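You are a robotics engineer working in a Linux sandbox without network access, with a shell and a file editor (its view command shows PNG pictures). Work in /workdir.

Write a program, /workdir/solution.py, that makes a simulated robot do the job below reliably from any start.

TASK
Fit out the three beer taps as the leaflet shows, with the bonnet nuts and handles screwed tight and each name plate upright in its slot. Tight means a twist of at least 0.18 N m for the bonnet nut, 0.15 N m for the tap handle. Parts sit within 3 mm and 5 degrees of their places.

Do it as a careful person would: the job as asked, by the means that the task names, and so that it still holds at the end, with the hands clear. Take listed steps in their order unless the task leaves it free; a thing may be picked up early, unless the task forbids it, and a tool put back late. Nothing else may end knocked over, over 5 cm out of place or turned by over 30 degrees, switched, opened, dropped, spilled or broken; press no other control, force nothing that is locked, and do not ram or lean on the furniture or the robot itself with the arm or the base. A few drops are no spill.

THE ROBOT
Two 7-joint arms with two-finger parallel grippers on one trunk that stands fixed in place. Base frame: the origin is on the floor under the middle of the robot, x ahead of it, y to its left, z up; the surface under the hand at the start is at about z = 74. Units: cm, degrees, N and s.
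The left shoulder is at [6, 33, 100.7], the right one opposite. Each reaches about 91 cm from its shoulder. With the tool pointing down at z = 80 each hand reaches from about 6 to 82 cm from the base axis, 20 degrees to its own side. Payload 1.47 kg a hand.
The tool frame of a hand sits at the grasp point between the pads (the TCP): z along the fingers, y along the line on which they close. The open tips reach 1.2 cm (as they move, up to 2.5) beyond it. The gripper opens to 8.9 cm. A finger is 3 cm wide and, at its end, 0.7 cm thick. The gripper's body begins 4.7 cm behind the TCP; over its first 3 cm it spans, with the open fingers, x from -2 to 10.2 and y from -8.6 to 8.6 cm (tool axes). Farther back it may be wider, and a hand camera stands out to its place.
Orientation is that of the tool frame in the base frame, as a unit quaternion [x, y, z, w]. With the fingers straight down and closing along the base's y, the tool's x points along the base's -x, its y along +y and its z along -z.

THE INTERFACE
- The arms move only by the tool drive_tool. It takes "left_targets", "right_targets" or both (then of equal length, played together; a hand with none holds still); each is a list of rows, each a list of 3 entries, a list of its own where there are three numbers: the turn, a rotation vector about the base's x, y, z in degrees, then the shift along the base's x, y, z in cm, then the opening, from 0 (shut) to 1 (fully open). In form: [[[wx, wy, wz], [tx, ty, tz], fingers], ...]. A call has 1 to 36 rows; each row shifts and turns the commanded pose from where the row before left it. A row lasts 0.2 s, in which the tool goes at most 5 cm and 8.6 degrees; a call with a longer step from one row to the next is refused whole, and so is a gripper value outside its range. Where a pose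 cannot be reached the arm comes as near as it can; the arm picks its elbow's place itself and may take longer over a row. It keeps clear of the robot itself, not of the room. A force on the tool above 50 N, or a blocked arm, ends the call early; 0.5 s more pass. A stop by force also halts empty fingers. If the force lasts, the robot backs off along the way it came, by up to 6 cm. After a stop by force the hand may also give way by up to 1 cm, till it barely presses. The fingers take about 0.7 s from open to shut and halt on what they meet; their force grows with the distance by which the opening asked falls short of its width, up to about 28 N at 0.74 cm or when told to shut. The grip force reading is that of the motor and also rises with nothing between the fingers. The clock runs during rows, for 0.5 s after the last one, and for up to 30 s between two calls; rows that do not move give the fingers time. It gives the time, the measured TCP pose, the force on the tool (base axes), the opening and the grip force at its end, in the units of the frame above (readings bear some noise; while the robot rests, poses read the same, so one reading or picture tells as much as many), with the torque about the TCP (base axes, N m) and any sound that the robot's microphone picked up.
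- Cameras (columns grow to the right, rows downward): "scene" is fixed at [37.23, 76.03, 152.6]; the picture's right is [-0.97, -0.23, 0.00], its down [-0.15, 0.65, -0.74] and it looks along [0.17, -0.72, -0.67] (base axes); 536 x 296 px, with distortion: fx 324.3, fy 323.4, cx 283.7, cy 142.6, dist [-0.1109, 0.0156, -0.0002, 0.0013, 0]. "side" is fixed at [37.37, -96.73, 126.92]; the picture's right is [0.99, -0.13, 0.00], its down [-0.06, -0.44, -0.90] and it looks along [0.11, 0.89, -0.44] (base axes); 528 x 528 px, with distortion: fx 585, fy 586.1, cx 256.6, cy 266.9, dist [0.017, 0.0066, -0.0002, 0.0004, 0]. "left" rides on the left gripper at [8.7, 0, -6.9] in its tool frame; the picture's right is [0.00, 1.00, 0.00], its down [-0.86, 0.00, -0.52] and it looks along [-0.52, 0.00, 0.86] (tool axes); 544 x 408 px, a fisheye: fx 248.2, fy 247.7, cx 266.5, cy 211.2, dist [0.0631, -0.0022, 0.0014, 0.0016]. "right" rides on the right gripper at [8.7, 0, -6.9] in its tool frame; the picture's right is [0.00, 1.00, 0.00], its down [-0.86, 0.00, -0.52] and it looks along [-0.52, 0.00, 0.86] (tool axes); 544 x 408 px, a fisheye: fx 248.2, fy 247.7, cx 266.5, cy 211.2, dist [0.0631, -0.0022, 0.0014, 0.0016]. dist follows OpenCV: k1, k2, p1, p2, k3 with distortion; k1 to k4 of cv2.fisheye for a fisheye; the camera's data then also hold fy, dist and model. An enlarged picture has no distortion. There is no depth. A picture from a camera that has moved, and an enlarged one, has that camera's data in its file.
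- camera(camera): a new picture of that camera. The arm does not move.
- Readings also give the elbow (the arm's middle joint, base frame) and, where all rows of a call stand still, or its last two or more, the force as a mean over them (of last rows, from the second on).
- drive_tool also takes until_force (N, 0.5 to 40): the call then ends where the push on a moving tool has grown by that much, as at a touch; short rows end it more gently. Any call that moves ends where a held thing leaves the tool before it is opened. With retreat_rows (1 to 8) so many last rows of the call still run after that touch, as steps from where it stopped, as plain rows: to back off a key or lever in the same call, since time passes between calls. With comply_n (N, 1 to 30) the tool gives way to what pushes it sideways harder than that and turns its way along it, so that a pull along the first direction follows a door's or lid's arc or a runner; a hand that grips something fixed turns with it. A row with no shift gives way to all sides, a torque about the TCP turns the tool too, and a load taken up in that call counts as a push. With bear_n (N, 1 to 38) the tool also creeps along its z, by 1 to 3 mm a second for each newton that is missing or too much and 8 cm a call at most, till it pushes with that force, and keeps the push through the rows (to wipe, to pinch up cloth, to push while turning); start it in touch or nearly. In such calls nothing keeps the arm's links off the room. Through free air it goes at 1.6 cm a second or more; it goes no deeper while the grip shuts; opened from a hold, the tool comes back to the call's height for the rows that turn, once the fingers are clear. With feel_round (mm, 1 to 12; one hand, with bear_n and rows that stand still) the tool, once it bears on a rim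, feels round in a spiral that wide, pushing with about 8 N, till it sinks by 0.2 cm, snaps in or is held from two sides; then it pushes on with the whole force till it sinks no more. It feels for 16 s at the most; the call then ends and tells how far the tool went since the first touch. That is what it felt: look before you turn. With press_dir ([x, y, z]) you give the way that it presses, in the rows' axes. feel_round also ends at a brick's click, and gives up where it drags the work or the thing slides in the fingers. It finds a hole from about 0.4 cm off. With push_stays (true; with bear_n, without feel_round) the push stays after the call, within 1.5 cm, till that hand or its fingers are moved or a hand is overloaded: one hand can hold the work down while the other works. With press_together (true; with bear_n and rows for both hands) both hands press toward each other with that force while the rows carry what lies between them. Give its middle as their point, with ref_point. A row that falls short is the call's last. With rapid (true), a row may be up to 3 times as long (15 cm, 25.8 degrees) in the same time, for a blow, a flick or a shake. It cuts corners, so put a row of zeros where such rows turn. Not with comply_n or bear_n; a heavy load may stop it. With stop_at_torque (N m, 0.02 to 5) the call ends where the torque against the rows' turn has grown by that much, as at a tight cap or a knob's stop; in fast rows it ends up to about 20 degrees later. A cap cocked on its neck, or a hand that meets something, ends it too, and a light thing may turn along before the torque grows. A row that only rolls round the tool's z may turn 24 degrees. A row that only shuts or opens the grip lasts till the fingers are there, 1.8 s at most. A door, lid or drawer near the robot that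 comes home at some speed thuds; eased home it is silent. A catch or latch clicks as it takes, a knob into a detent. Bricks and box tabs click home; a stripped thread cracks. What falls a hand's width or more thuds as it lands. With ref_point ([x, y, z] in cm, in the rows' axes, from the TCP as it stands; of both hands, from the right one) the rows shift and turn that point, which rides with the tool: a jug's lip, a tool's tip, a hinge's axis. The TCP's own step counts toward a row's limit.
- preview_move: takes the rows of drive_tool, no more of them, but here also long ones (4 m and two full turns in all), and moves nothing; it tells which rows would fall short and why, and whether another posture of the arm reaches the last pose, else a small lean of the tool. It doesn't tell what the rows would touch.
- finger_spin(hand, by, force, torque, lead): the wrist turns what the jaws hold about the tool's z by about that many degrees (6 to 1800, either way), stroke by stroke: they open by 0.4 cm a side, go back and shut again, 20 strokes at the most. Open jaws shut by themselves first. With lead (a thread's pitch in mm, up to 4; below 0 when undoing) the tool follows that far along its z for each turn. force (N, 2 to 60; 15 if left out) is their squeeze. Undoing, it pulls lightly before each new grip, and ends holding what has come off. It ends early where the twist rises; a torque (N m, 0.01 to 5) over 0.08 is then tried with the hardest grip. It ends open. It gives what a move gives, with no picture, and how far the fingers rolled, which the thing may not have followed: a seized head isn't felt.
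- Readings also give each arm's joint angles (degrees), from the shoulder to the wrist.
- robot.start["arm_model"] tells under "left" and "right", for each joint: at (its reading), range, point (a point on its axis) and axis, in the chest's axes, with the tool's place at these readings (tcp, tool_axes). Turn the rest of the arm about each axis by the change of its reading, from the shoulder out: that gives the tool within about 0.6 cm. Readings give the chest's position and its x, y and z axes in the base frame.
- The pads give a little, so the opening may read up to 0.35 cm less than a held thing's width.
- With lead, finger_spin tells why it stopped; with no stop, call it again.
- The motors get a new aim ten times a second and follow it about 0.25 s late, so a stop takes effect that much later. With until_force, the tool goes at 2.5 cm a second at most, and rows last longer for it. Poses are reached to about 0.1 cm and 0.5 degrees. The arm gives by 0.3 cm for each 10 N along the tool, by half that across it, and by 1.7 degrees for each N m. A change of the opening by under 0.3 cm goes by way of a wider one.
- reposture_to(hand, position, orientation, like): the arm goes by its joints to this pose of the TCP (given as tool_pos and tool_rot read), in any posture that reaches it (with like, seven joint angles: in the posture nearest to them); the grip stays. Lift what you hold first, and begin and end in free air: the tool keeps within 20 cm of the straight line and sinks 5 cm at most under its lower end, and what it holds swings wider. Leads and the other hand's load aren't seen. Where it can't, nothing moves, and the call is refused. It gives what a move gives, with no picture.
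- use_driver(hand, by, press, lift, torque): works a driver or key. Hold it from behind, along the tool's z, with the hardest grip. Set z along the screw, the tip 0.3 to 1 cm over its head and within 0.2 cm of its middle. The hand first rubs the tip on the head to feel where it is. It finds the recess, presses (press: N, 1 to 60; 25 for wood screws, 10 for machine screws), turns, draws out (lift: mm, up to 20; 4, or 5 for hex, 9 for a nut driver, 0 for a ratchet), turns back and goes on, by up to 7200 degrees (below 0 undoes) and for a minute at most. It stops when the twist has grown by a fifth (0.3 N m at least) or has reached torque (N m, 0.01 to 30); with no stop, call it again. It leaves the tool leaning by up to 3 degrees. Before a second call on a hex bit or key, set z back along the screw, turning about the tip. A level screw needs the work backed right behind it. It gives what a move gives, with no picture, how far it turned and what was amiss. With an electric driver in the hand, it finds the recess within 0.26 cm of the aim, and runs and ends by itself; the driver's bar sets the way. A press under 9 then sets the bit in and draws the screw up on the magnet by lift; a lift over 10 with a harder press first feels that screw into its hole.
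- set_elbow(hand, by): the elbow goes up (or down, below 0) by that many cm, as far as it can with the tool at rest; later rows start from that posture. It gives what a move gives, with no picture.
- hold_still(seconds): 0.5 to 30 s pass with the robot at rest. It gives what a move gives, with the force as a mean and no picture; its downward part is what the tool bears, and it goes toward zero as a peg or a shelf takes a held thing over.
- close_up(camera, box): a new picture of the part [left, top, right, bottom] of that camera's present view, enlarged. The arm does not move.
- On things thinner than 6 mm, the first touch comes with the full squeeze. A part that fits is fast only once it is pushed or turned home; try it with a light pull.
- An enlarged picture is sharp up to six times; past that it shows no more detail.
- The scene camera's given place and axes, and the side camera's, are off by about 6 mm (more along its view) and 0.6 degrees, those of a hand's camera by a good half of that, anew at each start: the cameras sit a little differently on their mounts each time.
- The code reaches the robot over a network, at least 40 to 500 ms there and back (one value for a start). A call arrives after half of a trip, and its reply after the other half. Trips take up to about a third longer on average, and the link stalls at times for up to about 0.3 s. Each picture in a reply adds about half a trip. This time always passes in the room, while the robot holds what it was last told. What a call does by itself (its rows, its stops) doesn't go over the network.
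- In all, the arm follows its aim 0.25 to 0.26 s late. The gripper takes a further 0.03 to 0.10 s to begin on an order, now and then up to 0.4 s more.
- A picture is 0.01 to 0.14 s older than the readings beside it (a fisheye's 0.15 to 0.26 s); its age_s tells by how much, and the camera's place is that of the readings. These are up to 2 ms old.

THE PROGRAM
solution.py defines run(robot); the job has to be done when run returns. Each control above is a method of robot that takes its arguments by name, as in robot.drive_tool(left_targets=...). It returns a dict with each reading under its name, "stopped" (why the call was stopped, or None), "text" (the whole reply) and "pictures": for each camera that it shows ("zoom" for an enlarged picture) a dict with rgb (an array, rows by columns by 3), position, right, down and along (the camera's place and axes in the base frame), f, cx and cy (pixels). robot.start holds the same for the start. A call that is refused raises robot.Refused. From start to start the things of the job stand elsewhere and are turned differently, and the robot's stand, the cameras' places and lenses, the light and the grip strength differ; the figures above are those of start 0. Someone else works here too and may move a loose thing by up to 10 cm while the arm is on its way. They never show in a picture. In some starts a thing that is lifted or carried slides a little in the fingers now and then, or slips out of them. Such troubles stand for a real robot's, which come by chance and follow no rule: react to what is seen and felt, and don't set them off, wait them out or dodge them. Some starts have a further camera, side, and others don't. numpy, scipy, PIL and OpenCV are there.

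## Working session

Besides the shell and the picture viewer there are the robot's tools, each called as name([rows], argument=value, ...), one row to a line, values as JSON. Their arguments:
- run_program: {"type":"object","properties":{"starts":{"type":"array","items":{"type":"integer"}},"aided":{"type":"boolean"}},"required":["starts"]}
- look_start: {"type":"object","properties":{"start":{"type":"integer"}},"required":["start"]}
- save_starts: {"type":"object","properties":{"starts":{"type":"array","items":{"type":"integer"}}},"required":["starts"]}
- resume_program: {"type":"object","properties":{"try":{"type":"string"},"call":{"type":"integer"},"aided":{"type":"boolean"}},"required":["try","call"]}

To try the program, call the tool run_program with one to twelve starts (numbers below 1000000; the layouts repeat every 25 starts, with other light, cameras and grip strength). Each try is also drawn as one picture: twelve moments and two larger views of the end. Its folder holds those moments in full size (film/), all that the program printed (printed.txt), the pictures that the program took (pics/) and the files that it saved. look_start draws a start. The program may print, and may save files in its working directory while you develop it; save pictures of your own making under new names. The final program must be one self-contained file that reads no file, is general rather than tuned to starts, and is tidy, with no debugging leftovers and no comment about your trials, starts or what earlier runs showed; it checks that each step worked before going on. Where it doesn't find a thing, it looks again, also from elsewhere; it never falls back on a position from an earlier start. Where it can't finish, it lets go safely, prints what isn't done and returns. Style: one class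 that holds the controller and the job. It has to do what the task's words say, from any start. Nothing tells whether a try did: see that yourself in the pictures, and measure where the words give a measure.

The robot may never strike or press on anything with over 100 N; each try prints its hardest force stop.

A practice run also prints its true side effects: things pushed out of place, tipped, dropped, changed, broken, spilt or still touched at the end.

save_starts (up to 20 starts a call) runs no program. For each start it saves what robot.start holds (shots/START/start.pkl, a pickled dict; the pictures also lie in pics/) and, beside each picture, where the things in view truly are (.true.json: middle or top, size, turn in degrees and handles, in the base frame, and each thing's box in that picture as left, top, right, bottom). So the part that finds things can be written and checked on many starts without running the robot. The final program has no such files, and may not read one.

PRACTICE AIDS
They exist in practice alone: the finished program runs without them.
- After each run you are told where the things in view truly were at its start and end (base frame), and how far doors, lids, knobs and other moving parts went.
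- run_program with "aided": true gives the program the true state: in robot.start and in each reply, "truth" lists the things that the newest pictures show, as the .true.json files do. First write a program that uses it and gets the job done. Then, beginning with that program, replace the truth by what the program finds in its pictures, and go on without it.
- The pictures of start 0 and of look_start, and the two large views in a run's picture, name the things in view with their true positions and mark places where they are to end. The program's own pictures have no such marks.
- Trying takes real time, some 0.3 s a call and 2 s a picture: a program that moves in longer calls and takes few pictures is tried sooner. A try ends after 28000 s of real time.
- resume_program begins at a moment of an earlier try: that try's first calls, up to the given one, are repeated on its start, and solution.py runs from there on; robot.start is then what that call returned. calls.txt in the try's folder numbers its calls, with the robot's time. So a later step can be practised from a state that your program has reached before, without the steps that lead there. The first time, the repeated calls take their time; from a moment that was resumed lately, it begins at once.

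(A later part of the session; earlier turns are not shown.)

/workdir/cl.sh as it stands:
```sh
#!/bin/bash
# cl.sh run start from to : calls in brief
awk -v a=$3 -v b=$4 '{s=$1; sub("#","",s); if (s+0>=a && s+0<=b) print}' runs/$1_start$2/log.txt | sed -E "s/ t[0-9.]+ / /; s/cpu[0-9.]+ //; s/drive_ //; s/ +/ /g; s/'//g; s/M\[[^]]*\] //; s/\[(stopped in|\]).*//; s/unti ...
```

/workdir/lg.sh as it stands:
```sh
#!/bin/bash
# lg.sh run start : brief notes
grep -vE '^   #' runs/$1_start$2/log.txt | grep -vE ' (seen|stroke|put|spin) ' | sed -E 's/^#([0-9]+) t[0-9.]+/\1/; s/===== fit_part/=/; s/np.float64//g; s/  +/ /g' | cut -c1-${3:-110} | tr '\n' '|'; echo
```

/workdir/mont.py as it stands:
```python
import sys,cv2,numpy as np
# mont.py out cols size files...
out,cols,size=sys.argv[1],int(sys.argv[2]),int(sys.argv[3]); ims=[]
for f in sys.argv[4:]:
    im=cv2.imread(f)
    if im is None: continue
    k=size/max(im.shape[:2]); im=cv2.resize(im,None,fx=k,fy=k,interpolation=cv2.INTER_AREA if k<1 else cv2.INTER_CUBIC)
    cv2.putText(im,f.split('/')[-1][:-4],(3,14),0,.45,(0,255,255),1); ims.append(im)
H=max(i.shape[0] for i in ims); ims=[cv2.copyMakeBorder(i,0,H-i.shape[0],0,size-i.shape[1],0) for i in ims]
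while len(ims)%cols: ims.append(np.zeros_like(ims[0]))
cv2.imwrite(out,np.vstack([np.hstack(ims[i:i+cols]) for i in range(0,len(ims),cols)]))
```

run_program(starts=[110,105,123,100,102,104,108,109,111,117,120,121])

```text
start 110: the program ran to its end; ended at 2690 s after 1500 calls; force stops 0; side effects: tap handle2 is still touched; picture: runs/035_start110/film.png
truly, at the start (base frame, cm): slotted oak rail middle [68.0, 1.9, 74.8], turned 89.0 degrees; ball washer middle [61.6, -4.0, 74.4], turned -26.0 degrees; lever collar middle [45.5, 24.2, 74.5], turned 31.0 degrees; name plate middle [77.0, -41.0, 77.6], turned -90.0 degrees; ball washer middle [56.5, 18.2, 74.4], turned 132.0 degrees; lever collar middle [55.3, 12.0, 74.5], turned -13.0 degrees; name plate middle [67.0, -31.0, 77.6], turned -90.0 degrees; ball washer middle [62.6, 23.5, 74.4], turned -153.0 degrees; lever collar middle [73.8, 47.4, 74.5], turned -127.0 degrees; name plate middle [72.0, -36.0, 77.6], turned -90.0 degrees; bonnet nut middle [57.2, -5.9, 75.0], turned -6.0 degrees; tap handle middle [67.9, 25.8, 76.1], turned 52.0 degrees; bonnet nut middle [53.6, -38.1, 75.0], turned 9.0 degrees; tap handle middle [77.4, 14.7, 78.7], turned -161.0 degrees; bonnet nut middle [64.0, -24.6, 75.0], turned 64.0 degrees; tap handle middle [79.4, 45.5, 75.2], turned 73.0 degrees
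truly, at the end (base frame, cm): slotted oak rail middle [74.7, -3.9, 84.8], turned 90.0 degrees; ball washer middle [66.8, -4.0, 83.2], turned -26.0 degrees; lever collar middle [66.8, -3.9, 84.5], turned 31.0 degrees; name plate middle [74.6, 6.1, 87.0], turned -90.0 degrees; ball washer middle [66.8, -14.0, 83.2], turned 115.0 degrees; lever collar middle [66.8, -13.9, 84.5], turned -15.0 degrees; name plate middle [74.7, -4.0, 87.0], turned 90.0 degrees; ball washer middle [66.9, 6.1, 83.2], turned -152.0 degrees; lever collar middle [66.8, 6.0, 84.5], turned -124.0 degrees; name plate middle [74.7, -14.0, 87.0], turned -90.0 degrees; bonnet nut middle [66.8, -14.0, 83.0], turned -26.0 degrees; tap handle middle [66.8, 6.0, 89.8], turned -98.0 degrees; bonnet nut middle [66.8, -4.0, 83.0], turned 2.0 degrees; tap handle middle [66.8, -4.0, 89.8], turned -178.0 degrees; bonnet nut middle [66.8, 6.0, 83.0], turned 58.0 degrees; tap handle middle [50.8, 3.3, 95.2], turned -41.0 degrees
ERR 1501 KeyboardInterrupt('cap')

start 105: the program ran to its end; ended at 1492 s after 699 calls; force stops 0; side effects: none; picture: runs/035_start105/film.png
truly, at the start (base frame, cm): slotted oak rail middle [40.0, -0.7, 74.8], turned -87.0 degrees; ball washer middle [58.6, -5.0, 74.4], turned 140.0 degrees; lever collar middle [67.6, 49.6, 74.5], turned 32.0 degrees; name plate middle [67.0, -36.0, 77.6], turned -90.0 degrees; ball washer middle [60.9, 4.4, 74.4], turned 57.0 degrees; lever collar middle [70.1, 41.0, 74.5], turned 102.0 degrees; name plate middle [57.0, -26.0, 77.6], turned -90.0 degrees; ball washer middle [47.6, 24.4, 74.4], turned -15.0 degrees; lever collar middle [38.6, 29.0, 74.5], turned 39.0 degrees; name plate middle [62.0, -31.0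, 77.6], turned -90.0 degrees; bonnet nut middle [48.5, -20.7, 75.0], turned 15.0 degrees; tap handle middle [44.7, 33.5, 78.7], turned -123.0 degrees; bonnet nut middle [43.9, -29.6, 75.0], turned 0.0 degrees; tap handle middle [69.1, 10.8, 78.7], turned -150.0 degrees; bonnet nut middle [83.9, -31.6, 75.0], turned -145.0 degrees; tap handle middle [48.8, 14.4, 78.7], turned 103.0 degrees
truly, at the end (base frame, cm): slotted oak rail middle [64.7, 1.1, 84.8], turned -90.0 degrees; ball washer middle [56.9, -9.0, 83.2], turned 146.0 degrees; lever collar middle [56.8, 11.0, 84.5], turned 31.0 degrees; name plate middle [64.6, 11.1, 87.0], turned 90.0 degrees; ball washer middle [56.8, 1.1, 83.2], turned 42.0 degrees; lever collar middle [56.9, 1.0, 84.5], turned 102.0 degrees; name plate middle [64.7, 1.1, 87.0], turned -90.0 degrees; ball washer middle [56.8, 11.1, 83.2], turned -23.0 degrees; lever collar middle [56.7, -9.0, 84.5], turned 39.0 degrees; name plate middle [64.7, -9.0, 87.0], turned -90.0 degrees; bonnet nut middle [56.8, 11.0, 83.0], turned -6.0 degrees; tap handle middle [56.8, 11.0, 89.8], turned -140.0 degrees; bonnet nut middle [56.8, 1.0, 83.0], turned -21.0 degrees; tap handle middle [56.8, 1.0, 89.8], turned -166.0 degrees; bonnet nut middle [56.8, -9.0, 83.0], turned -164.0 degrees; tap handle middle [56.8, -9.0, 89.8], turned 86.0 degrees

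start 123: the program ran to its end; ended at 2064 s after 941 calls; force stops 0; side effects: none; picture: runs/035_start123/film.png
truly, at the start (base frame, cm): slotted oak rail middle [43.1, 18.4, 74.8], turned -91.0 degrees; ball washer middle [36.6, 44.9, 74.4], turned -86.0 degrees; lever collar middle [36.1, 20.2, 74.5], turned -1.0 degrees; name plate middle [67.0, -21.0, 77.6], turned -90.0 degrees; ball washer middle [51.1, 57.6, 74.4], turned 161.0 degrees; lever collar middle [38.1, 40.9, 74.5], turned 56.0 degrees; name plate middle [57.0, -11.0, 77.6], turned -90.0 degrees; ball washer middle [35.4, 27.5, 74.4], turned -139.0 degrees; lever collar middle [38.4, 55.1, 74.5], turned -144.0 degrees; name plate middle [62.0, -16.0, 77.6], turned -90.0 degrees; bonnet nut middle [82.8, -25.7, 75.0], turned 54.0 degrees; tap handle middle [55.9, 33.3, 78.7], turned -177.0 degrees; bonnet nut middle [35.5, 8.4, 75.0], turned -23.0 degrees; tap handle middle [77.0, 16.4, 78.7], turned 170.0 degrees; tap handle middle [57.5, 23.5, 78.7], turned 34.0 degrees
truly, at the end (base frame, cm): slotted oak rail middle [64.7, 15.9, 84.8], turned -90.0 degrees; ball washer middle [56.8, 16.1, 83.2], turned -71.0 degrees; lever collar middle [56.8, 16.0, 84.5], turned 0.0 degrees; name plate middle [64.7, 25.9, 87.0], turned -91.0 degrees; ball washer middle [56.7, 26.0, 83.2], turned 176.0 degrees; lever collar middle [56.9, 6.0, 84.5], turned 53.0 degrees; name plate middle [64.7, 16.0, 87.0], turned -90.0 degrees; ball washer middle [47.0, 16.2, 74.4], turned -116.0 degrees; lever collar middle [56.7, 26.0, 84.5], turned -145.0 degrees; name plate middle [64.7, 6.0, 87.0], turned 90.0 degrees; bonnet nut middle [56.8, 6.0, 83.0], turned 54.0 degrees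; tap handle middle [56.8, 26.0, 89.8], turned 162.0 degrees; bonnet nut middle [56.8, 26.0, 83.0], turned -40.0 degrees; tap handle middle [56.8, 16.0, 89.8], turned 149.0 degrees; bonnet nut middle [56.8, 16.0, 83.0], turned -36.0 degrees; tap handle middle [56.8, 6.0, 89.8], turned -12.0 degrees

start 100: the program ran to its end; ended at 1303 s after 595 calls; force stops 0; side effects: none; picture: runs/035_start100/film.png
truly, at the start (base frame, cm): slotted oak rail middle [43.5, 1.9, 74.8], turned -89.0 degrees; ball washer middle [53.8, -11.1, 74.4], turned -88.0 degrees; lever collar middle [52.8, 6.4, 74.5], turned -14.0 degrees; name plate middle [67.0, -36.0, 77.6], turned -90.0 degrees; ball washer middle [50.5, 1.0, 74.4], turned -127.0 degrees; lever collar middle [65.6, 23.2, 74.5], turned -19.0 degrees; name plate middle [57.0, -26.0, 77.6], turned -90.0 degrees; ball washer middle [55.6, 20.5, 74.4], turned 121.0 degrees; lever collar middle [35.4, 13.1, 74.5], turned -86.0 degrees; name plate middle [62.0, -31.0, 77.6], turned -90.0 degrees; bonnet nut middle [36.6, 3.0, 75.0], turned 18.0 degrees; tap handle middle [65.6, 37.0, 79.6], turned 131.0 degrees; bonnet nut middle [48.7, -20.5, 75.0], turned 22.0 degrees; tap handle middle [67.8, 31.1, 79.6], turned -98.0 degrees; bonnet nut middle [62.5, -48.8, 75.0], turned 9.0 degrees; tap handle middle [49.9, 29.8, 78.7], turned 33.0 degrees
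truly, at the end (base frame, cm): slotted oak rail middle [64.7, 1.1, 84.8], turned -90.0 degrees; ball washer middle [56.8, -8.9, 83.2], turned -93.0 degrees; lever collar middle [56.8, -9.0, 84.5], turned -175.0 degrees; name plate middle [64.7, 11.0, 87.0], turned 90.0 degrees; ball washer middle [56.8, 1.0, 83.2], turned -127.0 degrees; lever collar middle [56.8, 11.1, 84.5], turned -20.0 degrees; name plate middle [64.7, 1.0, 87.0], turned -90.0 degrees; ball washer middle [56.8, 11.1, 83.2], turned 120.0 degrees; lever collar middle [56.9, 1.0, 84.5], turned -85.0 degrees; name plate middle [64.7, -8.9, 87.0], turned -91.0 degrees; bonnet nut middle [56.8, 11.0, 83.0], turned 2.0 degrees; tap handle middle [56.8, 11.0, 89.8], turned 114.0 degrees; bonnet nut middle [56.8, 1.0, 83.0], turned 15.0 degrees; tap handle middle [56.8, 1.0, 89.8], turned -115.0 degrees; bonnet nut middle [56.8, -9.0, 83.0], turned -16.0 degrees; tap handle middle [56.8, -9.0, 89.8], turned 15.0 degrees

start 102: the program ran to its end; ended at 1138 s after 494 calls; force stops 0; side effects: none; picture: runs/035_start102/film.png
truly, at the start (base frame, cm): slotted oak rail middle [38.1, 12.7, 74.8], turned -86.0 degrees; ball washer middle [53.5, 16.7, 74.4], turned -32.0 degrees; lever collar middle [45.6, 23.8, 74.5], turned 59.0 degrees; name plate middle [62.0, -26.0, 77.6], turned -90.0 degrees; ball washer middle [45.9, 45.6, 74.4], turned 69.0 degrees; lever collar middle [31.4, 9.1, 74.5], turned -89.0 degrees; name plate middle [52.0, -16.0, 77.6], turned -90.0 degrees; ball washer middle [49.5, 33.9, 74.4], turned -179.0 degrees; lever collar middle [59.6, 53.2, 74.5], turned -30.0 degrees; name plate middle [57.0, -21.0, 77.6], turned -90.0 degrees; bonnet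 nut middle [61.8, -37.4, 75.0], turned -154.0 degrees; tap handle middle [41.4, 36.4, 78.7], turned -78.0 degrees; bonnet nut middle [40.9, -20.9, 75.0], turned -94.0 degrees; tap handle middle [43.5, 50.5, 78.7], turned -1.0 degrees; bonnet nut middle [77.3, -14.5, 75.0], turned 175.0 degrees; tap handle middle [30.6, 35.6, 78.7], turned -108.0 degrees
truly, at the end (base frame, cm): slotted oak rail middle [59.7, 11.1, 84.8], turned -90.0 degrees; ball washer middle [51.9, 1.0, 83.2], turned -33.0 degrees; lever collar middle [51.8, 11.0, 84.5], turned 59.0 degrees; name plate middle [59.8, 21.1, 87.0], turned -90.0 degrees; ball washer middle [51.7, 21.0, 83.2], turned 66.0 degrees; lever collar middle [51.8, 1.0, 84.5], turned -83.0 degrees; name plate middle [59.8, 11.1, 87.0], turned -90.0 degrees; ball washer middle [51.8, 11.1, 83.2], turned -179.0 degrees; lever collar middle [51.7, 21.0, 84.5], turned -28.0 degrees; name plate middle [59.6, 1.0, 87.0], turned -90.0 degrees; bonnet nut middle [51.8, 1.0, 83.0], turned -176.0 degrees; tap handle middle [51.8, 21.0, 89.8], turned -98.0 degrees; bonnet nut middle [51.8, 11.0, 83.0], turned -101.0 degrees; tap handle middle [51.8, 11.0, 89.8], turned -16.0 degrees; bonnet nut middle [51.8, 21.0, 83.0], turned 138.0 degrees; tap handle middle [51.8, 1.0, 89.8], turned -125.0 degrees

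start 104: the program ran to its end; ended at 1215 s after 540 calls; force stops 0; side effects: none; picture: runs/035_start104/film.png
truly, at the start (base frame, cm): slotted oak rail middle [47.0, 4.8, 74.8], turned -87.0 degrees; ball washer middle [46.4, 30.1, 74.4], turned -121.0 degrees; lever collar middle [38.6, -13.6, 74.5], turned 90.0 degrees; name plate middle [67.0, -36.0, 77.6], turned -90.0 degrees; ball washer middle [45.8, 33.9, 74.4], turned 93.0 degrees; lever collar middle [46.1, 43.6, 74.5], turned 170.0 degrees; name plate middle [57.0, -26.0, 77.6], turned -90.0 degrees; ball washer middle [59.1, 17.6, 74.4], turned 134.0 degrees; lever collar middle [35.6, 17.2, 74.5], turned 81.0 degrees; name plate middle [62.0, -31.0, 77.6], turned -90.0 degrees; bonnet nut middle [50.5, -40.4, 75.0], turned -161.0 degrees; tap handle middle [67.4, 46.0, 78.7], turned 85.0 degrees; bonnet nut middle [78.1, -1.2, 75.0], turned 10.0 degrees; tap handle middle [50.9, 36.9, 78.7], turned 51.0 degrees; bonnet nut middle [51.3, -20.0, 75.0], turned -173.0 degrees; tap handle middle [56.2, 30.6, 79.6], turned -142.0 degrees
truly, at the end (base frame, cm): slotted oak rail middle [64.7, 1.0, 84.8], turned -90.0 degrees; ball washer middle [56.7, 1.0, 83.2], turned -113.0 degrees; lever collar middle [56.8, -9.0, 84.5], turned 91.0 degrees; name plate middle [64.7, 11.0, 87.0], turned 90.0 degrees; ball washer middle [56.9, 11.0, 83.2], turned 88.0 degrees; lever collar middle [56.8, 11.1, 84.5], turned 170.0 degrees; name plate middle [64.7, 1.0, 87.0], turned -90.0 degrees; ball washer middle [56.8, -8.9, 83.2], turned 148.0 degrees; lever collar middle [56.8, 1.0, 84.5], turned 80.0 degrees; name plate middle [64.7, -9.0, 87.0], turned -90.0 degrees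; bonnet nut middle [56.8, -9.0, 83.0], turned 177.0 degrees; tap handle middle [56.8, 11.0, 89.8], turned 64.0 degrees; bonnet nut middle [56.8, 11.0, 83.0], turned -10.0 degrees; tap handle middle [56.8, 1.0, 89.8], turned 32.0 degrees; bonnet nut middle [56.8, 1.0, 83.0], turned 178.0 degrees; tap handle middle [56.8, -9.0, 89.8], turned -159.0 degrees

start 108: the program ran to its end; ended at 1686 s after 626 calls; force stops 0; side effects: none; picture: runs/035_start108/film.png
truly, at the start (base frame, cm): slotted oak rail middle [39.3, 9.7, 74.8], turned -96.0 degrees; ball washer middle [39.7, 44.9, 74.4], turned 147.0 degrees; lever collar middle [30.4, 5.3, 74.5], turned 140.0 degrees; name plate middle [62.0, -26.0, 77.6], turned -90.0 degrees; ball washer middle [28.9, 16.2, 74.4], turned 104.0 degrees; lever collar middle [47.4, 24.4, 74.5], turned 127.0 degrees; name plate middle [52.0, -16.0, 77.6], turned -90.0 degrees; ball washer middle [46.5, 28.6, 74.4], turned 127.0 degrees; lever collar middle [38.9, 32.7, 74.5], turned -91.0 degrees; name plate middle [57.0, -21.0, 77.6], turned -90.0 degrees; bonnet nut middle [55.6, -34.8, 75.0], turned 96.0 degrees; tap handle middle [55.1, 43.9, 79.6], turned 168.0 degrees; bonnet nut middle [45.9, -19.4, 75.0], turned -70.0 degrees; tap handle middle [31.1, 21.7, 78.7], turned 99.0 degrees; bonnet nut middle [81.5, -8.2, 75.0], turned -111.0 degrees; tap handle middle [47.2, 16.8, 78.7], turned -71.0 degrees
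truly, at the end (base frame, cm): slotted oak rail middle [59.7, 11.1, 84.8], turned -90.0 degrees; ball washer middle [51.9, 21.0, 83.2], turned 146.0 degrees; lever collar middle [51.8, 1.1, 84.5], turned 140.0 degrees; name plate middle [59.7, 21.1, 87.0], turned -89.0 degrees; ball washer middle [51.9, 1.0, 83.2], turned 104.0 degrees; lever collar middle [51.7, 11.0, 84.5], turned 118.0 degrees; name plate middle [59.7, 11.0, 87.0], turned -90.0 degrees; ball washer middle [51.9, 11.1, 83.2], turned 126.0 degrees; lever collar middle [51.8, 21.0, 84.5], turned -92.0 degrees; name plate middle [59.7, 1.0, 87.0], turned -90.0 degrees; bonnet nut middle [51.8, 1.0, 83.0], turned 87.0 degrees; tap handle middle [51.8, 21.0, 89.8], turned 148.0 degrees; bonnet nut middle [51.8, 11.0, 83.0], turned 144.0 degrees; tap handle middle [51.8, 11.0, 89.8], turned 83.0 degrees; bonnet nut middle [51.8, 21.0, 83.0], turned -128.0 degrees; tap handle middle [51.8, 1.0, 89.8], turned -88.0 degrees

start 109: the program ran to its end; ended at 1436 s after 585 calls; force stops 0; side effects: none; picture: runs/035_start109/film.png
truly, at the start (base frame, cm): slotted oak rail middle [34.5, 4.6, 74.8], turned 78.0 degrees; ball washer middle [29.9, 25.1, 74.4], turned -173.0 degrees; lever collar middle [48.3, 12.6, 74.5], turned 159.0 degrees; name plate middle [57.0, -31.0, 77.6], turned -90.0 degrees; ball washer middle [44.9, 34.6, 74.4], turned -124.0 degrees; lever collar middle [39.8, 41.3, 74.5], turned 136.0 degrees; name plate middle [47.0, -21.0, 77.6], turned -90.0 degrees; ball washer middle [36.2, 35.9, 74.4], turned 51.0 degrees; lever collar middle [24.3, 14.7, 74.5], turned -98.0 degrees; name plate middle [52.0, -26.0, 77.6], turned -90.0 degrees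; bonnet nut middle [46.2, -11.3, 75.0], turned -102.0 degrees; tap handle middle [47.4, 24.2, 78.7], turned 41.0 degrees; bonnet nut middle [71.4, -7.9, 75.0], turned 89.0 degrees; tap handle middle [49.2, 2.7, 78.7], turned 151.0 degrees; bonnet nut middle [29.5, -17.1, 75.0], turned -172.0 degrees; tap handle middle [29.8, 36.1, 78.7], turned -157.0 degrees
truly, at the end (base frame, cm): slotted oak rail middle [54.7, 6.1, 84.8], turned 90.0 degrees; ball washer middle [46.8, 6.0, 83.2], turned -174.0 degrees; lever collar middle [46.8, -4.0, 84.5], turned 157.0 degrees; name plate middle [54.8, 16.0, 87.0], turned -90.0 degrees; ball washer middle [46.8, -4.0, 83.2], turned -128.0 degrees; lever collar middle [46.8, 16.1, 84.5], turned 135.0 degrees; name plate middle [54.6, 6.1, 87.0], turned -90.0 degrees; ball washer middle [46.9, 16.0, 83.2], turned 50.0 degrees; lever collar middle [46.8, 5.9, 84.5], turned -102.0 degrees; name plate middle [54.7, -4.0, 87.0], turned -90.0 degrees; bonnet nut middle [46.8, 6.0, 83.0], turned -109.0 degrees; tap handle middle [46.8, 16.0, 89.8], turned 20.0 degrees; bonnet nut middle [46.8, 16.0, 83.0], turned 68.0 degrees; tap handle middle [46.8, 6.0, 89.8], turned 135.0 degrees; bonnet nut middle [46.8, -4.0, 83.0], turned 170.0 degrees; tap handle middle [46.8, -4.0, 89.8], turned -170.0 degrees

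start 111: the program ran to its end; ended at 1108 s after 526 calls; force stops 0; side effects: none; picture: runs/035_start111/film.png
truly, at the start (base frame, cm): slotted oak rail middle [46.0, -10.2, 74.8], turned -88.0 degrees; ball washer middle [53.6, 36.6, 74.4], turned 146.0 degrees; lever collar middle [41.0, 36.7, 74.5], turned -135.0 degrees; name plate middle [67.0, -36.0, 77.6], turned -90.0 degrees; ball washer middle [54.2, 52.2, 74.4], turned 146.0 degrees; lever collar middle [39.5, 8.7, 74.5], turned -3.0 degrees; name plate middle [57.0, -26.0, 77.6], turned -90.0 degrees; ball washer middle [65.0, 48.5, 74.4], turned 178.0 degrees; lever collar middle [53.1, 21.6, 74.5], turned -75.0 degrees; name plate middle [62.0, -31.0, 77.6], turned -90.0 degrees; bonnet nut middle [38.4, -14.8, 75.0], turned 163.0 degrees; tap handle middle [54.4, 5.0, 78.7], turned 134.0 degrees; bonnet nut middle [43.1, -40.9, 75.0], turned -80.0 degrees; tap handle middle [37.3, 25.3, 78.7], turned 74.0 degrees; bonnet nut middle [58.3, -18.3, 75.0], turned 174.0 degrees; tap handle middle [40.3, 32.0, 78.7], turned 7.0 degrees
truly, at the end (base frame, cm): slotted oak rail middle [64.7, 1.1, 84.8], turned -90.0 degrees; ball washer middle [56.8, -8.9, 83.2], turned 146.0 degrees; lever collar middle [56.8, 11.0, 84.5], turned -135.0 degrees; name plate middle [64.5, 11.1, 87.0], turned 90.0 degrees; ball washer middle [56.8, 11.1, 83.2], turned 145.0 degrees; lever collar middle [56.7, -9.0, 84.5], turned -2.0 degrees; name plate middle [64.7, 1.0, 87.0], turned -90.0 degrees; ball washer middle [56.9, 1.0, 83.2], turned 177.0 degrees; lever collar middle [56.7, 1.0, 84.5], turned -73.0 degrees; name plate middle [64.7, -8.9, 87.0], turned -91.0 degrees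; bonnet nut middle [56.8, 11.0, 83.0], turned 162.0 degrees; tap handle middle [56.8, 11.0, 89.8], turned 117.0 degrees; bonnet nut middle [56.8, -9.0, 83.0], turned -100.0 degrees; tap handle middle [56.8, 1.0, 89.8], turned 53.0 degrees; bonnet nut middle [56.8, 1.0, 83.0], turned 157.0 degrees; tap handle middle [56.8, -9.0, 89.8], turned -9.0 degrees

start 117: the program ran to its end; ended at 1416 s after 601 calls; force stops 0; side effects: none; picture: runs/035_start117/film.png
truly, at the start (base frame, cm): slotted oak rail middle [40.3, 11.7, 74.8], turned -87.0 degrees; ball washer middle [31.9, 5.1, 74.4], turned -171.0 degrees; lever collar middle [64.8, 22.7, 74.5], turned -11.0 degrees; name plate middle [62.0, -31.0, 77.6], turned -90.0 degrees; ball washer middle [54.4, 12.4, 74.4], turned -71.0 degrees; lever collar middle [46.7, 48.8, 74.5], turned 19.0 degrees; name plate middle [52.0, -21.0, 77.6], turned -90.0 degrees; ball washer middle [41.6, 44.8, 74.4], turned 132.0 degrees; lever collar middle [28.6, 25.9, 74.5], turned -21.0 degrees; name plate middle [57.0, -26.0, 77.6], turned -90.0 degrees; bonnet nut middle [65.5, -18.5, 75.0], turned 35.0 degrees; tap handle middle [49.7, 25.1, 78.7], turned 134.0 degrees; bonnet nut middle [49.7, 0.5, 75.0], turned 160.0 degrees; tap handle middle [47.2, 44.1, 78.7], turned 161.0 degrees; bonnet nut middle [54.2, -44.4, 75.0], turned 123.0 degrees; tap handle middle [56.1, 36.0, 79.6], turned -68.0 degrees
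truly, at the end (base frame, cm): slotted oak rail middle [59.7, 6.1, 84.8], turned -90.0 degrees; ball washer middle [51.8, -4.1, 83.2], turned -172.0 degrees; lever collar middle [51.8, -4.0, 84.5], turned -16.0 degrees; name plate middle [59.6, 16.1, 87.0], turned 90.0 degrees; ball washer middle [51.8, 6.1, 83.2], turned -74.0 degrees; lever collar middle [51.7, 16.0, 84.5], turned 17.0 degrees; name plate middle [59.7, 6.0, 87.0], turned -90.0 degrees; ball washer middle [51.8, 16.0, 83.2], turned 127.0 degrees; lever collar middle [51.8, 6.0, 84.5], turned -19.0 degrees; name plate middle [59.7, -3.9, 87.0], turned -90.0 degrees; bonnet nut middle [51.8, 6.0, 83.0], turned 17.0 degrees; tap handle middle [51.8, 16.0, 89.8], turned 115.0 degrees; bonnet nut middle [51.8, 16.0, 83.0], turned 116.0 degrees; tap handle middle [51.8, 6.0, 89.8], turned 145.0 degrees; bonnet nut middle [51.8, -4.0, 83.0], turned 103.0 degrees; tap handle middle [51.8, -4.0, 89.8], turned -82.0 degrees

start 120: the program ran to its end; ended at 1204 s after 566 calls; force stops 0; side effects: none; picture: runs/035_start120/film.png
truly, at the start (base frame, cm): slotted oak rail middle [36.4, -0.8, 74.8], turned 80.0 degrees; lever collar middle [46.2, 31.6, 74.5], turned -9.0 degrees; name plate middle [62.0, -26.0, 77.6], turned -90.0 degrees; ball washer middle [39.8, 21.3, 74.4], turned -7.0 degrees; lever collar middle [41.1, 25.1, 74.5], turned 50.0 degrees; name plate middle [52.0, -16.0, 77.6], turned -90.0 degrees; ball washer middle [45.4, 41.6, 74.4], turned -147.0 degrees; lever collar middle [40.1, 41.8, 74.5], turned -121.0 degrees; name plate middle [57.0, -21.0, 77.6], turned -90.0 degrees; bonnet nut middle [47.9, -16.5, 75.0], turned -44.0 degrees; tap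 handle middle [57.0, 40.0, 79.6], turned 62.0 degrees; bonnet nut middle [52.5, 6.7, 75.0], turned 96.0 degrees; tap handle middle [45.6, 53.1, 78.7], turned -123.0 degrees; bonnet nut middle [49.4, -5.8, 75.0], turned 124.0 degrees; tap handle middle [33.0, 29.5, 78.7], turned -140.0 degrees
truly, at the end (base frame, cm): slotted oak rail middle [59.7, 11.1, 84.8], turned 90.0 degrees; lever collar middle [51.7, 11.0, 84.5], turned -15.0 degrees; name plate middle [59.7, 21.0, 87.0], turned -90.0 degrees; ball washer middle [51.9, 11.1, 83.2], turned -7.0 degrees; lever collar middle [51.8, 1.1, 84.5], turned 51.0 degrees; name plate middle [59.8, 11.1, 87.0], turned -90.0 degrees; ball washer middle [51.8, 21.1, 83.2], turned -147.0 degrees; lever collar middle [51.8, 21.1, 84.5], turned -127.0 degrees; name plate middle [59.7, 1.1, 87.0], turned -90.0 degrees; bonnet nut middle [51.8, 1.0, 83.0], turned -67.0 degrees; tap handle middle [51.8, 21.0, 89.8], turned 43.0 degrees; bonnet nut middle [51.8, 21.0, 83.0], turned 89.0 degrees; tap handle middle [51.8, 11.0, 89.8], turned -142.0 degrees; bonnet nut middle [51.8, 11.0, 83.0], turned 116.0 degrees; tap handle middle [51.8, 1.0, 89.8], turned -156.0 degrees

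start 121: the program ran to its end; ended at 1323 s after 514 calls; force stops 0; side effects: none; picture: runs/035_start121/film.png
truly, at the start (base frame, cm): slotted oak rail middle [38.7, -21.3, 74.8], turned -104.0 degrees; ball washer middle [40.5, 48.1, 74.4], turned 120.0 degrees; lever collar middle [71.2, 4.5, 74.5], turned -112.0 degrees; name plate middle [62.0, -36.0, 77.6], turned -90.0 degrees; ball washer middle [58.9, 43.1, 74.4], turned -90.0 degrees; lever collar middle [46.2, 10.8, 74.5], turned -100.0 degrees; name plate middle [52.0, -26.0, 77.6], turned -90.0 degrees; ball washer middle [42.7, 15.6, 74.4], turned -72.0 degrees; lever collar middle [33.4, 17.4, 74.5], turned 46.0 degrees; name plate middle [57.0, -31.0, 77.6], turned -90.0 degrees; bonnet nut middle [50.5, -12.3, 75.0], turned -124.0 degrees; tap handle middle [41.6, 30.0, 78.7], turned -103.0 degrees; bonnet nut middle [71.0, -11.0, 75.0], turned 75.0 degrees; tap handle middle [33.3, 11.0, 78.7], turned -43.0 degrees; bonnet nut middle [46.6, -42.7, 75.0], turned -13.0 degrees; tap handle middle [33.5, 33.8, 78.7], turned 82.0 degrees
truly, at the end (base frame, cm): slotted oak rail middle [59.6, 1.0, 84.8], turned -90.0 degrees; ball washer middle [51.9, 11.0, 83.2], turned 124.0 degrees; lever collar middle [51.8, -9.0, 84.5], turned -113.0 degrees; name plate middle [59.7, 10.9, 87.0], turned -90.0 degrees; ball washer middle [51.8, 1.0, 83.2], turned -91.0 degrees; lever collar middle [51.8, 1.0, 84.5], turned -100.0 degrees; name plate middle [59.7, 1.0, 87.0], turned -91.0 degrees; ball washer middle [51.8, -9.0, 83.2], turned -74.0 degrees; lever collar middle [51.7, 11.0, 84.5], turned 47.0 degrees; name plate middle [59.6, -9.1, 87.0], turned -90.0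 degrees; bonnet nut middle [51.8, 1.0, 83.0], turned -150.0 degrees; tap handle middle [51.8, 11.0, 89.8], turned -124.0 degrees; bonnet nut middle [51.8, 11.0, 83.0], turned 54.0 degrees; tap handle middle [51.8, 1.0, 89.8], turned -60.0 degrees; bonnet nut middle [51.8, -9.0, 83.0], turned -35.0 degrees; tap handle middle [51.8, -9.0, 89.8], turned 66.0 degrees
```

```bash
cd /workdir && ./lg.sh 035 110 70 | cut -c1-3500; echo; ./lg.sh 035 123 80;  for s in 105 100 102 104 108 109 111 117 120 121; do echo -n "$s: "; ./lg.sh 035 $s 60 | tr '|' '\n' | grep -v ' = \| touch ' | tr '\n' '|'; echo; done
```

```text
40 free handle [ 2.5 19. 4.75]|61 free handle [ 4.64 49.51 1.24]|84 = rail None|84 free rail [-7. 6. 0.8]|91 blockers [('nut', array([-18., -2., 1.])), ('washer', array([-18., |158 free rail [-6.7 5.89 0.77]|193 free handle [-7.16 29.71 1.24]|217 = plate green|233 = plate blue|247 = plate red|261 = washer red|276 = washer green|292 = washer blue|308 = nut red|363 = nut green|417 = nut blue|468 = collar red|484 = collar green|499 = collar blue|515 = handle red|558 = handle green|599 = handle blue|632 SETBACK no free way for the left arm|671 REFUSED reposture_to reposture_to was refused: it found no way the|672 REFUSED reposture_to reposture_to was refused: it found no way the|673 REFUSED reposture_to reposture_to was refused: it found no way the|674 REFUSED reposture_to reposture_to was refused: it found no way the|675 REFUSED reposture_to reposture_to was refused: it found no way the|676 REFUSED reposture_to reposture_to was refused: it found no way the|677 REFUSED reposture_to reposture_to was refused: it found no way the|682 REFUSED reposture_to reposture_to was refused: it found no way the|683 REFUSED reposture_to reposture_to was refused: it found no way the|684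 REFUSED reposture_to reposture_to was refused: it found no way the|685 REFUSED reposture_to reposture_to was refused: it found no way the|686 REFUSED reposture_to reposture_to was refused: it found no way the|687 REFUSED reposture_to reposture_to was refused: it found no way the|688 REFUSED reposture_to reposture_to was refused: it found no way the|692 REFUSED reposture_to reposture_to was refused: it found no way the|693 REFUSED reposture_to reposture_to was refused: it found no way the|694 REFUSED reposture_to reposture_to was refused: it found no way the|695 REFUSED reposture_to reposture_to was refused: it found no way the|696 REFUSED reposture_to reposture_to was refused: it found no way the|697 REFUSED reposture_to reposture_to was refused: it found no way the|698 REFUSED reposture_to reposture_to was refused: it found no way the|702 REFUSED reposture_to reposture_to was refused: it found no way the|703 REFUSED reposture_to reposture_to was refused: it found no way the|704 REFUSED reposture_to reposture_to was refused: it found no way the|705 REFUSED reposture_to reposture_to was refused: it found no way the|706 REFUSED reposture_to reposture_to was refused: it found no way the|707 REFUSED reposture_to reposture_to was refused: it found no way the|708 REFUSED reposture_to reposture_to was refused: it found no way the|721 REFUSED reposture_to reposture_to was refused: it found no way the|722 REFUSED reposture_to reposture_to was refused: it found no way the|723 REFUSED reposture_to reposture_to was refused: it found no way the|741 SETBACK a handle is not to be found|784 REFUSED reposture_to reposture_to was refused: it found no way the|785 REFUSED reposture_to reposture_to was refused: it found no way the|786 REFUSED reposture_to reposture_to was refused: it found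 no way the|787 REFUSED reposture_to reposture_to was refused: it found no way the|788 REFUSED reposture_to reposture_to was refused: it found no way the|789 REFUSED reposture_to reposture_to was refused: it found no way the|790 REFUSED reposture_to reposture_to was refused: it found no way the|795 REFUSED reposture_to reposture_to was refused: it found no way the|796 REFUSED reposture_to reposture_to was refused: it found no way the|797 REFUSED reposture_to reposture_to was refused: it found no way the|798 REF

39 free collar [ 4.7 -5.4 0.54]|87 SETBACK there is no way to take the collar|101 free collar [ 3.33 -4.56 0.91]|101 SETBACK there is no way to take the collar|115 free collar [ 3.32 -4.61 0.92]|115 SETBACK there is no way to take the collar|161 free nut [ 1.7 15. 11. ]|190 SETBACK the nut slipped out|205 free nut [ 4.78 -2.7 1.09]|213 touch True [ 0.04 -0.01 -0.08] [ 4.14 15.45 0. ] [ 1. -0. 3.43] [-0. 0. -1.]|239 free nut [5.93 1.42 1.4 ]|244 touch True [-0.15 0.07 -0.12] [3.5 6.06 0. ] [ 0.97 -0.32 3.99] [ 0.15 -0.15|254 free nut [9.38 7.17 1.45]|266 = rail None|288 free handle [-8.5 17. 4.75]|307 free handle [-7. 7. 4.75]|326 = plate green|341 = plate blue|481 SETBACK a plate is not to be found|484 = plate red|505 = washer red|520 = washer green|541 = washer blue|550 SETBACK the washer slipped out|554 = nut red|614 = nut green|671 = nut blue|724 = collar red|740 = collar green|755 = collar blue|755 free collar [ 3.32 -4.58 0.92]|755 SETBACK there is no way to take the collar|811 = handle red|853 = handle green|896 = handle blue|
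105: 37 free handle [4.5 9.5 4.75]|66 SETBACK the rail slipped out|102 free handle [-16. 13.5 4.75]|126 free washer [-4. 3.3 0.39]|133 blockers [('handle', array([-26., 3., 5.]))]|159 free washer [-3.81 3.34 0.38]|194 free washer [-13. 11.15 0.39]|218 free washer [-6.1 -6. 0.39]|398 SETBACK the nut did not come up||
100: 55 free washer [-10.9 -12.3 0.39]|201 SETBACK the nut was not between the fingers|401 SETBACK the collar slipped out|421 free collar [-7.43 -8.65 0.51]||
102: 53 free washer [-6.1 5.7 0.39]||
104: 53 free washer [-5.5 16.5 0.39]|156 SETBACK the washer was not between the fingers||
108: 52 free handle [-12.5 5.5 4.75]|253 SETBACK the nut was not between the fingers|263 SETBACK the nut slipped out|286 free nut [-8.3 -1.47 1.01]|302 free nut [-7.29 -4.83 1.04]|338 SETBACK no free way for the left arm||
109: 55 free handle [-7.5 18. 4.75]|75 free handle [-5.5 -3.5 4.75]|97 free collar [-6.4 6.6 0.54]|118 free washer [-9.7 28.8 0.39]||
111: 54 free handle [-10.5 4. 4.75]||
117: 38 free collar [ 5. 16.8 0.54]|72 free handle [-10. 19. 4.75]|91 free washer [-5.2 6.3 0.39]|203 SETBACK the washer was not between the fingers||
120: 55 free nut [-7.6 -4.2 1. ]|277 SETBACK the nut was not between the fingers||
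121: |
```

```bash
cd /workdir && ./cl.sh 035 110 599 672 190 | cut -c1-175; grep -m1 REFUSED runs/035_start110/log.txt; grep -v REFUSED runs/035_start110/log.txt | grep SETBACK
```

```text
#599 seen handle 0.99 moved [ 0.1 -0.02 -0.02] [0.3 0.22 0. ] true None
#599 ===== fit_part handle blue
 #600 r rows36 rel[-38.85 -45.76 31.55] z[ 0. -0. -1.] op4.08 F[0.1, -0.2, -0.8] j[-31 -27 1 128 1 79 104] 
 #601 r rows4 rel[-40.46 -48.26 31.98] z[ 0. -0. -1.] op4.08 F[-0.5, 0.2, 0.2] j[-35 -27 1 127 0 80 115] 
 #602 l rows12 rel[-27.8 25.45 7.99] z[ 0.62 0.35 -0.71] op3.94 F[0.1, -0.2, -0.1] j[ 1 3 26 149 -91 38 138] 
#603 seen handle 0.99 moved [ 0.03 0.03 -0.29] [ 0.68 -1.16 0.03] true None
 #604 l rows3 rel[-27.82 25.5 7.99] z[ 0.61 0.35 -0.71] op3.94 F[0.7, -0.2, 0.4] j[ 1 3 26 148 -90 38 137] 
#605 seen handle 0.99 moved [ 0.05 0.02 -0.01] [ 0.04 -0.07 0.05] true None
 #606 l rows6 {uf: 6} rel[-26.17 26.44 6.13] z[ 0.61 0.36 -0.71] op3.94 F[-0.3, -0.2, 0.8] j[ 0 9 25 146 -96 39 140] 
 #607 l rows8 {uf: 6} rel[-23.8 27.79 3.29] z[ 0.61 0.35 -0.71] op3.94 F[0.5, -0.6, 0.4] j[ 2 16 19 141 -104 39 145] 
 #608 l rows1 {uf: 6} rel[-23.52 27.85 3.12] z[ 0.61 0.35 -0.71] op3.94 F[-0.2, 0.5, 0.4] j[ 2 17 19 141 -104 39 146] 
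 #609 l rows1 {uf: 6} rel[-23.44 28.02 2.94] z[ 0.61 0.35 -0.71] op3.94 F[-0.3, 0.5, -0.5] j[ 2 17 19 140 -105 39 145] 
 #610 l rows1 rel[-23.45 28.01 2.94] z[ 0.61 0.35 -0.71] op2.73 F[0.6, 0.2, 0.0] j[ 2 17 19 140 -105 39 145] 
 #611 l rows4 {uf: 12} rel[-23.34 27.89 6.91] z[ 0.61 0.35 -0.71] op2.73 F[0.6, 0.3, 0.5] j[ 1 10 20 142 -98 36 137] 
 #612 l rows27 rel[-8. -7.93 23.29] z[-0.02 -0.68 -0.73] op2.73 F[0.0, -0.5, -0.9] j[ 16 48 19 60 29 56 103] 
#613 seen handle held 0.85 moved [-0. 1.89 3.15] [23.29 1.02 -2.05] true None
 #614 l rows11 rel[-9.73 -8.91 19.88] z[ 0.8 -0.45 -0.4 ] op2.73 F[0.5, -1.0, -0.6] j[ 20 49 39 95 43 -42 122] 
#615 seen handle held 0.80 moved [-0.94 0.46 -1.84] [ 5.85 12.75 -2.5 ] true None
 #616 l rows4 rel[-10.49 -8.94 21.13] z[ 0.89 -0.43 -0.17] op2.73 F[0.0, -0.8, -0.5] j[ 20 56 41 96 26 -59 132] 
#617 seen handle held 0.82 moved [ 2.88 -1.23 0.43] [-10.01 -21.5 3.39] true None
 #618 l rows8 {uf: 6} rel[-10.61 -8.81 22.45] z[ 0.75 -0.37 -0.55] op2.73 F[0.5, -0.2, -0.3] j[ 28 44 34 78 87 -35 86] 
 #619 l rows1 {uf: 6} rel[-10.6 -8.75 22.53] z[ 0.75 -0.37 -0.55] op2.73 F[0.2, 0.0, -0.5] j[ 28 44 34 78 88 -35 85] 
 #620 l rows12 {uf: 4} rel[-10.69 -8.77 21.45] z[ 0.75 -0.38 -0.54] op2.73 F[0.2, 0.7, 1.0] j[ 29 44 33 81 83 -34 91] SR 7 : the force on the tool changed by as much as was as
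 #621 l rows4 {bear_n: 4, feel_round: 3} rel[-10.27 -9.26 15.69] z[ 0.76 -0.39 -0.52] op2.75 F[0.6, -0.3, 2.7] j[ 27 50 34 88 60 -37 113] [the left tool went since the first t
#621 put handle [ 0.35 -0.48 -4.08]
 #622 l rows14 {uf: 15} rel[-10.27 -9.29 22.48] z[ 0.76 -0.39 -0.52] op2.75 F[-0.5, 0.1, -1.0] j[ 30 44 32 81 82 -33 93] 
 #623 l rows3 rel[-10.48 -8.62 22.57] z[ 0.72 -0.42 -0.55] op2.75 F[0.0, -1.3, -0.1] j[ 27 42 33 81 88 -30 83] 
#624 seen handle held 0.74 moved [-2.33 1.99 1.66] [6.09 1.37 6.59] true None
 #625 l rows4 rel[-8.41 -9.89 20.87] z[ 0.8 -0.36 -0.48] op2.75 F[-0.6, 0.9, 0.2] j[ 32 49 30 77 73 -36 106] 
#626 seen handle held 0.77 moved [-1.37 0.7 -0.7 ] [11.92 22.57 1.53] true None
 #627 l rows6 rel[-9.86 -9.23 21.45] z[ 0.9 -0.44 -0.06] op2.75 F[0.1, -0.6, -0.5] j[ 23 59 34 93 18 -63 148] 
#628 seen handle held 0.80 moved [-3.45 1.74 -0.17] [ 8.76 20.16 -7.88] true None
 #629 l rows8 {uf: 6} rel[-9. -9.47 21.67] z[ 0.85 -0.41 0.32] op2.75 F[-0.4, 0.6, -0.5] j[ 29 77 29 71 0 -77 156] 
 #630 l rows12 {uf: 4} rel[-9. -9.63 20.73] z[ 0.85 -0.42 0.33] op2.75 F[-0.4, 0.3, -0.7] j[ 29 80 29 68 -2 -77 157] SR 8 : the arm was blocked (forearm on something outside);
 #631 l rows4 {bear_n: 4, feel_round: 3} rel[-8.82 -9.74 21.04] z[ 0.84 -0.41 0.35] op2.75 F[-0.8, 0.1, 0.2] j[ 29 80 29 66 -2 -77 157] SR 4 : the arm was blocked; 
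#631 put handle [ 0.02 -0.09 2.12]
 #632 l rows2 {uf: 15} rel[-8.87 -9.75 21.55] z[ 0.84 -0.42 0.34] op2.75 F[0.9, 0.4, -0.7] j[ 29 79 29 67 -2 -77 157] [the left forearm leant on something, up to 9 N, stops so
#632 SETBACK no free way for the left arm
 #633 l rows4 {uf: 12} rel[-8.83 -9.7 25.61] z[ 0.84 -0.42 0.34] op2.75 F[0.0, 0.1, -0.1] j[ 27 73 31 73 -1 -76 155] [stops so far: 2]
 #634 l rows22 rel[-24.38 10.51 7.18] z[-0.3 -0.23 -0.93] op3.84 F[5.8, -0.6, 19.4] j[-33 57 70 105 -36 65 84] [stops so far: 2]
 #635 l rows4 rel[-23.73 12.01 10.13] z[-0.32 -0.19 -0.93] op2.77 F[0.4, 0.4, 0.0] j[-33 55 72 101 -34 72 83] [stops so far: 2]
 #636 l rows9 rel[-38.56 12.44 22.3 ] z[ 0.51 0.05 -0.86] op2.77 F[-0.3, 0.0, -0.2] j[-83 36 139 148 -60 63 131] [stops so far: 2]
 #638 l rows6 rel[-38. -2.09 21.02] z[ 0.49 0.41 -0.77] op2.77 F[1.3, -0.4, -0.8] j[-74 -18 137 108 -28 71 119] [stops so far: 2]
 #640 l rows5 rel[-25.54 -1.87 26.48] z[ 0.21 0.37 -0.9 ] op2.77 F[0.2, -0.6, 0.5] j[-101 -33 140 75 -4 84 79] [stops so far: 2]
 #642 l rows6 rel[-25.55 12.18 27.3 ] z[ 0.19 0.08 -0.98] op2.77 F[-0.3, 0.2, -0.4] j[-96 2 131 113 -13 62 83] [stops so far: 2]
 #644 l rows9 rel[-38.96 -6.37 12.24] z[-0.06 0.23 -0.97] op2.77 F[0.0, 0.0, -0.2] j[-96 -31 147 97 12 70 86] [stops so far: 2]
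 #647 l rows7 rel[-45.43 -4.76 10.38] z[ 0.55 0.07 -0.83] op2.77 F[-0.3, -0.3, -0.4] j[-57 -16 128 132 -35 36 142] [stops so far: 2]
#649 seen handle 0.27 moved [-7.83 -7.87 0.27] [ -2.14 -1.64 -152.25] true None
#649 seen handle 0.27 moved [-7.83 -7.87 0.27] [ -2.14 -1.64 -152.25] true None
 #650 l rows6 rel[-36.35 -3.04 12.85] z[ 0.12 -0.07 -0.99] op2.77 F[1.2, 0.2, -1.2] j[-88 -14 139 123 10 39 84] [stops so far: 2]
 #653 l rows7 rel[-40.87 -8.23 9.09] z[ 0.52 0.39 -0.76] op2.77 F[-0.5, -0.1, -0.2] j[-70 -40 135 104 -14 59 121] [stops so far: 2]
#655 seen handle 0.22 moved [-6.27 3.98 0.61] [ 3.51 -2.09 71.26] true None
#655 seen handle 0.22 moved [-6.27 3.98 0.61] [ 3.51 -2.09 71.26] true None
 #656 l rows8 rel[-38.9 -6.3 12.86] z[-0.06 0.11 -0.99] op2.77 F[0.4, 0.1, -0.3] j[-93 -26 144 104 15 63 93] [stops so far: 2]
 #659 l rows7 rel[-45.56 -7.51 9.64] z[ 0.53 0.23 -0.81] op2.77 F[0.1, -1.0, -0.8] j[-61 -29 132 118 -19 48 131] [left hand out of reach, approached as far as the arm can: row
#661 seen handle 0.22 moved [-11.88 2.33 0.07] [ -3.3 0.26 -164.39] true None
#661 seen handle 0.22 moved [-11.88 2.33 0.07] [ -3.3 0.26 -164.39] true None
 #662 l rows15 rel[-22.69 39.42 26.33] z[ 0.39 0.22 -0.89] op2.77 F[0.4, 0.3, 0.1] j[-97 52 119 132 -71 75 100] [stops so far: 2]
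 #664 l rows9 rel[-21.2 9.03 25.95] z[ 0.38 0.31 -0.87] op2.77 F[-0.3, 0.1, -0.2] j[-20 28 75 101 -57 81 131] [stops so far: 2]
 #666 l rows6 rel[-7.05 4.44 26.28] z[ 0.27 0.23 -0.94] op2.77 F[-0.3, 0.2, -1.0] j[ 14 56 57 44 -65 95 88] [stops so far: 2]
 #668 l rows11 rel[ 3.64 39.93 28.58] z[ 0.29 0.12 -0.95] op2.77 F[0.0, -0.5, -1.4] j[-28 55 66 52 -61 81 38] [stops so far: 2]
 #670 l rows10 rel[-28.94 40.1 34.14] z[ 0.29 0.12 -0.95] op2.77 F[0.4, 0.4, -1.5] j[-110 51 135 127 -49 83 55] [stops so far: 2]
#671 REFUSED reposture_to reposture_to was refused: it found no way there; nothing moved
#672 REFUSED reposture_to reposture_to was refused: it found no way there; nothing moved
#671 t1656.7 REFUSED reposture_to reposture_to was refused: it found no way there; nothing moved
#632 t1583.9 SETBACK no free way for the left arm
#741 t1732.6 SETBACK a handle is not to be found
#942 t1986.0 SETBACK a handle is not to be found
#1216 t2295.8 SETBACK a handle is not to be found
#1426 t2508.0 SETBACK a handle is not to be found
```

```bash
cd /workdir && python3 mont.py /tmp/m.png 4 400 runs/035_start110/ov/0{603,605,613,615,617,624,626,628}_handle.jpg; grep -n "#63[0-5] " runs/035_start110/log.txt | cut -c1-420
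```

```text
668:   #630 t1580.4 cpu0.0 drive_ l rows12 {'until_force': 4} rel[-9.   -9.63 20.73] z[ 0.85 -0.42  0.33] op2.75 F[-0.4, 0.3, -0.7] M[0.03, 0.07, 0.01] j[ 29  80  29  68  -2 -77 157] stopped in row 8 (left hand): the arm was blocked (forearm on something outside); the commanded pose is now the measured one ['the left forearm leant on something, up to 34 N', 'stops so far: 1', 'stopped in row 8 (left hand): the arm wa
669:   #631 t1582.0 cpu0.0 drive_ l rows4 {'bear_n': 4, 'feel_round': 3, 'press_dir': [0, 0, -1]} rel[-8.82 -9.74 21.04] z[ 0.84 -0.41  0.35] op2.75 F[-0.8, 0.1, 0.2] M[0.02, 0.05, -0.04] j[ 29  80  29  66  -2 -77 157] stopped in row 4 (left hand): the arm was blocked; the commanded pose is now the measured one ['the left forearm leant on something, up to 38 N', 'stops so far: 2', 'stopped in row 4 (left hand): the a
670:#631 t1582.0 put handle [ 0.02 -0.09  2.12]
671:   #632 t1583.9 cpu0.0 drive_ l rows2 {'until_force': 15} rel[-8.87 -9.75 21.55] z[ 0.84 -0.42  0.34] op2.75 F[0.9, 0.4, -0.7] M[0.02, -0.01, 0.02] j[ 29  79  29  67  -2 -77 157]  ['the left forearm leant on something, up to 9 N', 'stops so far: 2']
672:#632 t1583.9 SETBACK no free way for the left arm
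673:   #633 t1586.3 cpu0.0 drive_ l rows4 {'until_force': 12} rel[-8.83 -9.7  25.61] z[ 0.84 -0.42  0.34] op2.75 F[0.0, 0.1, -0.1] M[-0.01, 0.03, 0.0] j[ 27  73  31  73  -1 -76 155]  ['stops so far: 2']
674:   #634 t1591.5 cpu0.1 drive_ l rows22 {} rel[-24.38  10.51   7.18] z[-0.3  -0.23 -0.93] op3.84 F[5.8, -0.6, 19.4] M[-0.98, -0.35, 0.28] j[-33  57  70 105 -36  65  84]  ['stops so far: 2']
675:   #635 t1593.9 cpu0.1 drive_ l rows4 {} rel[-23.73  12.01  10.13] z[-0.32 -0.19 -0.93] op2.77 F[0.4, 0.4, 0.0] M[0.02, -0.01, -0.02] j[-33  55  72 101 -34  72  83]  ['stops so far: 2']
```

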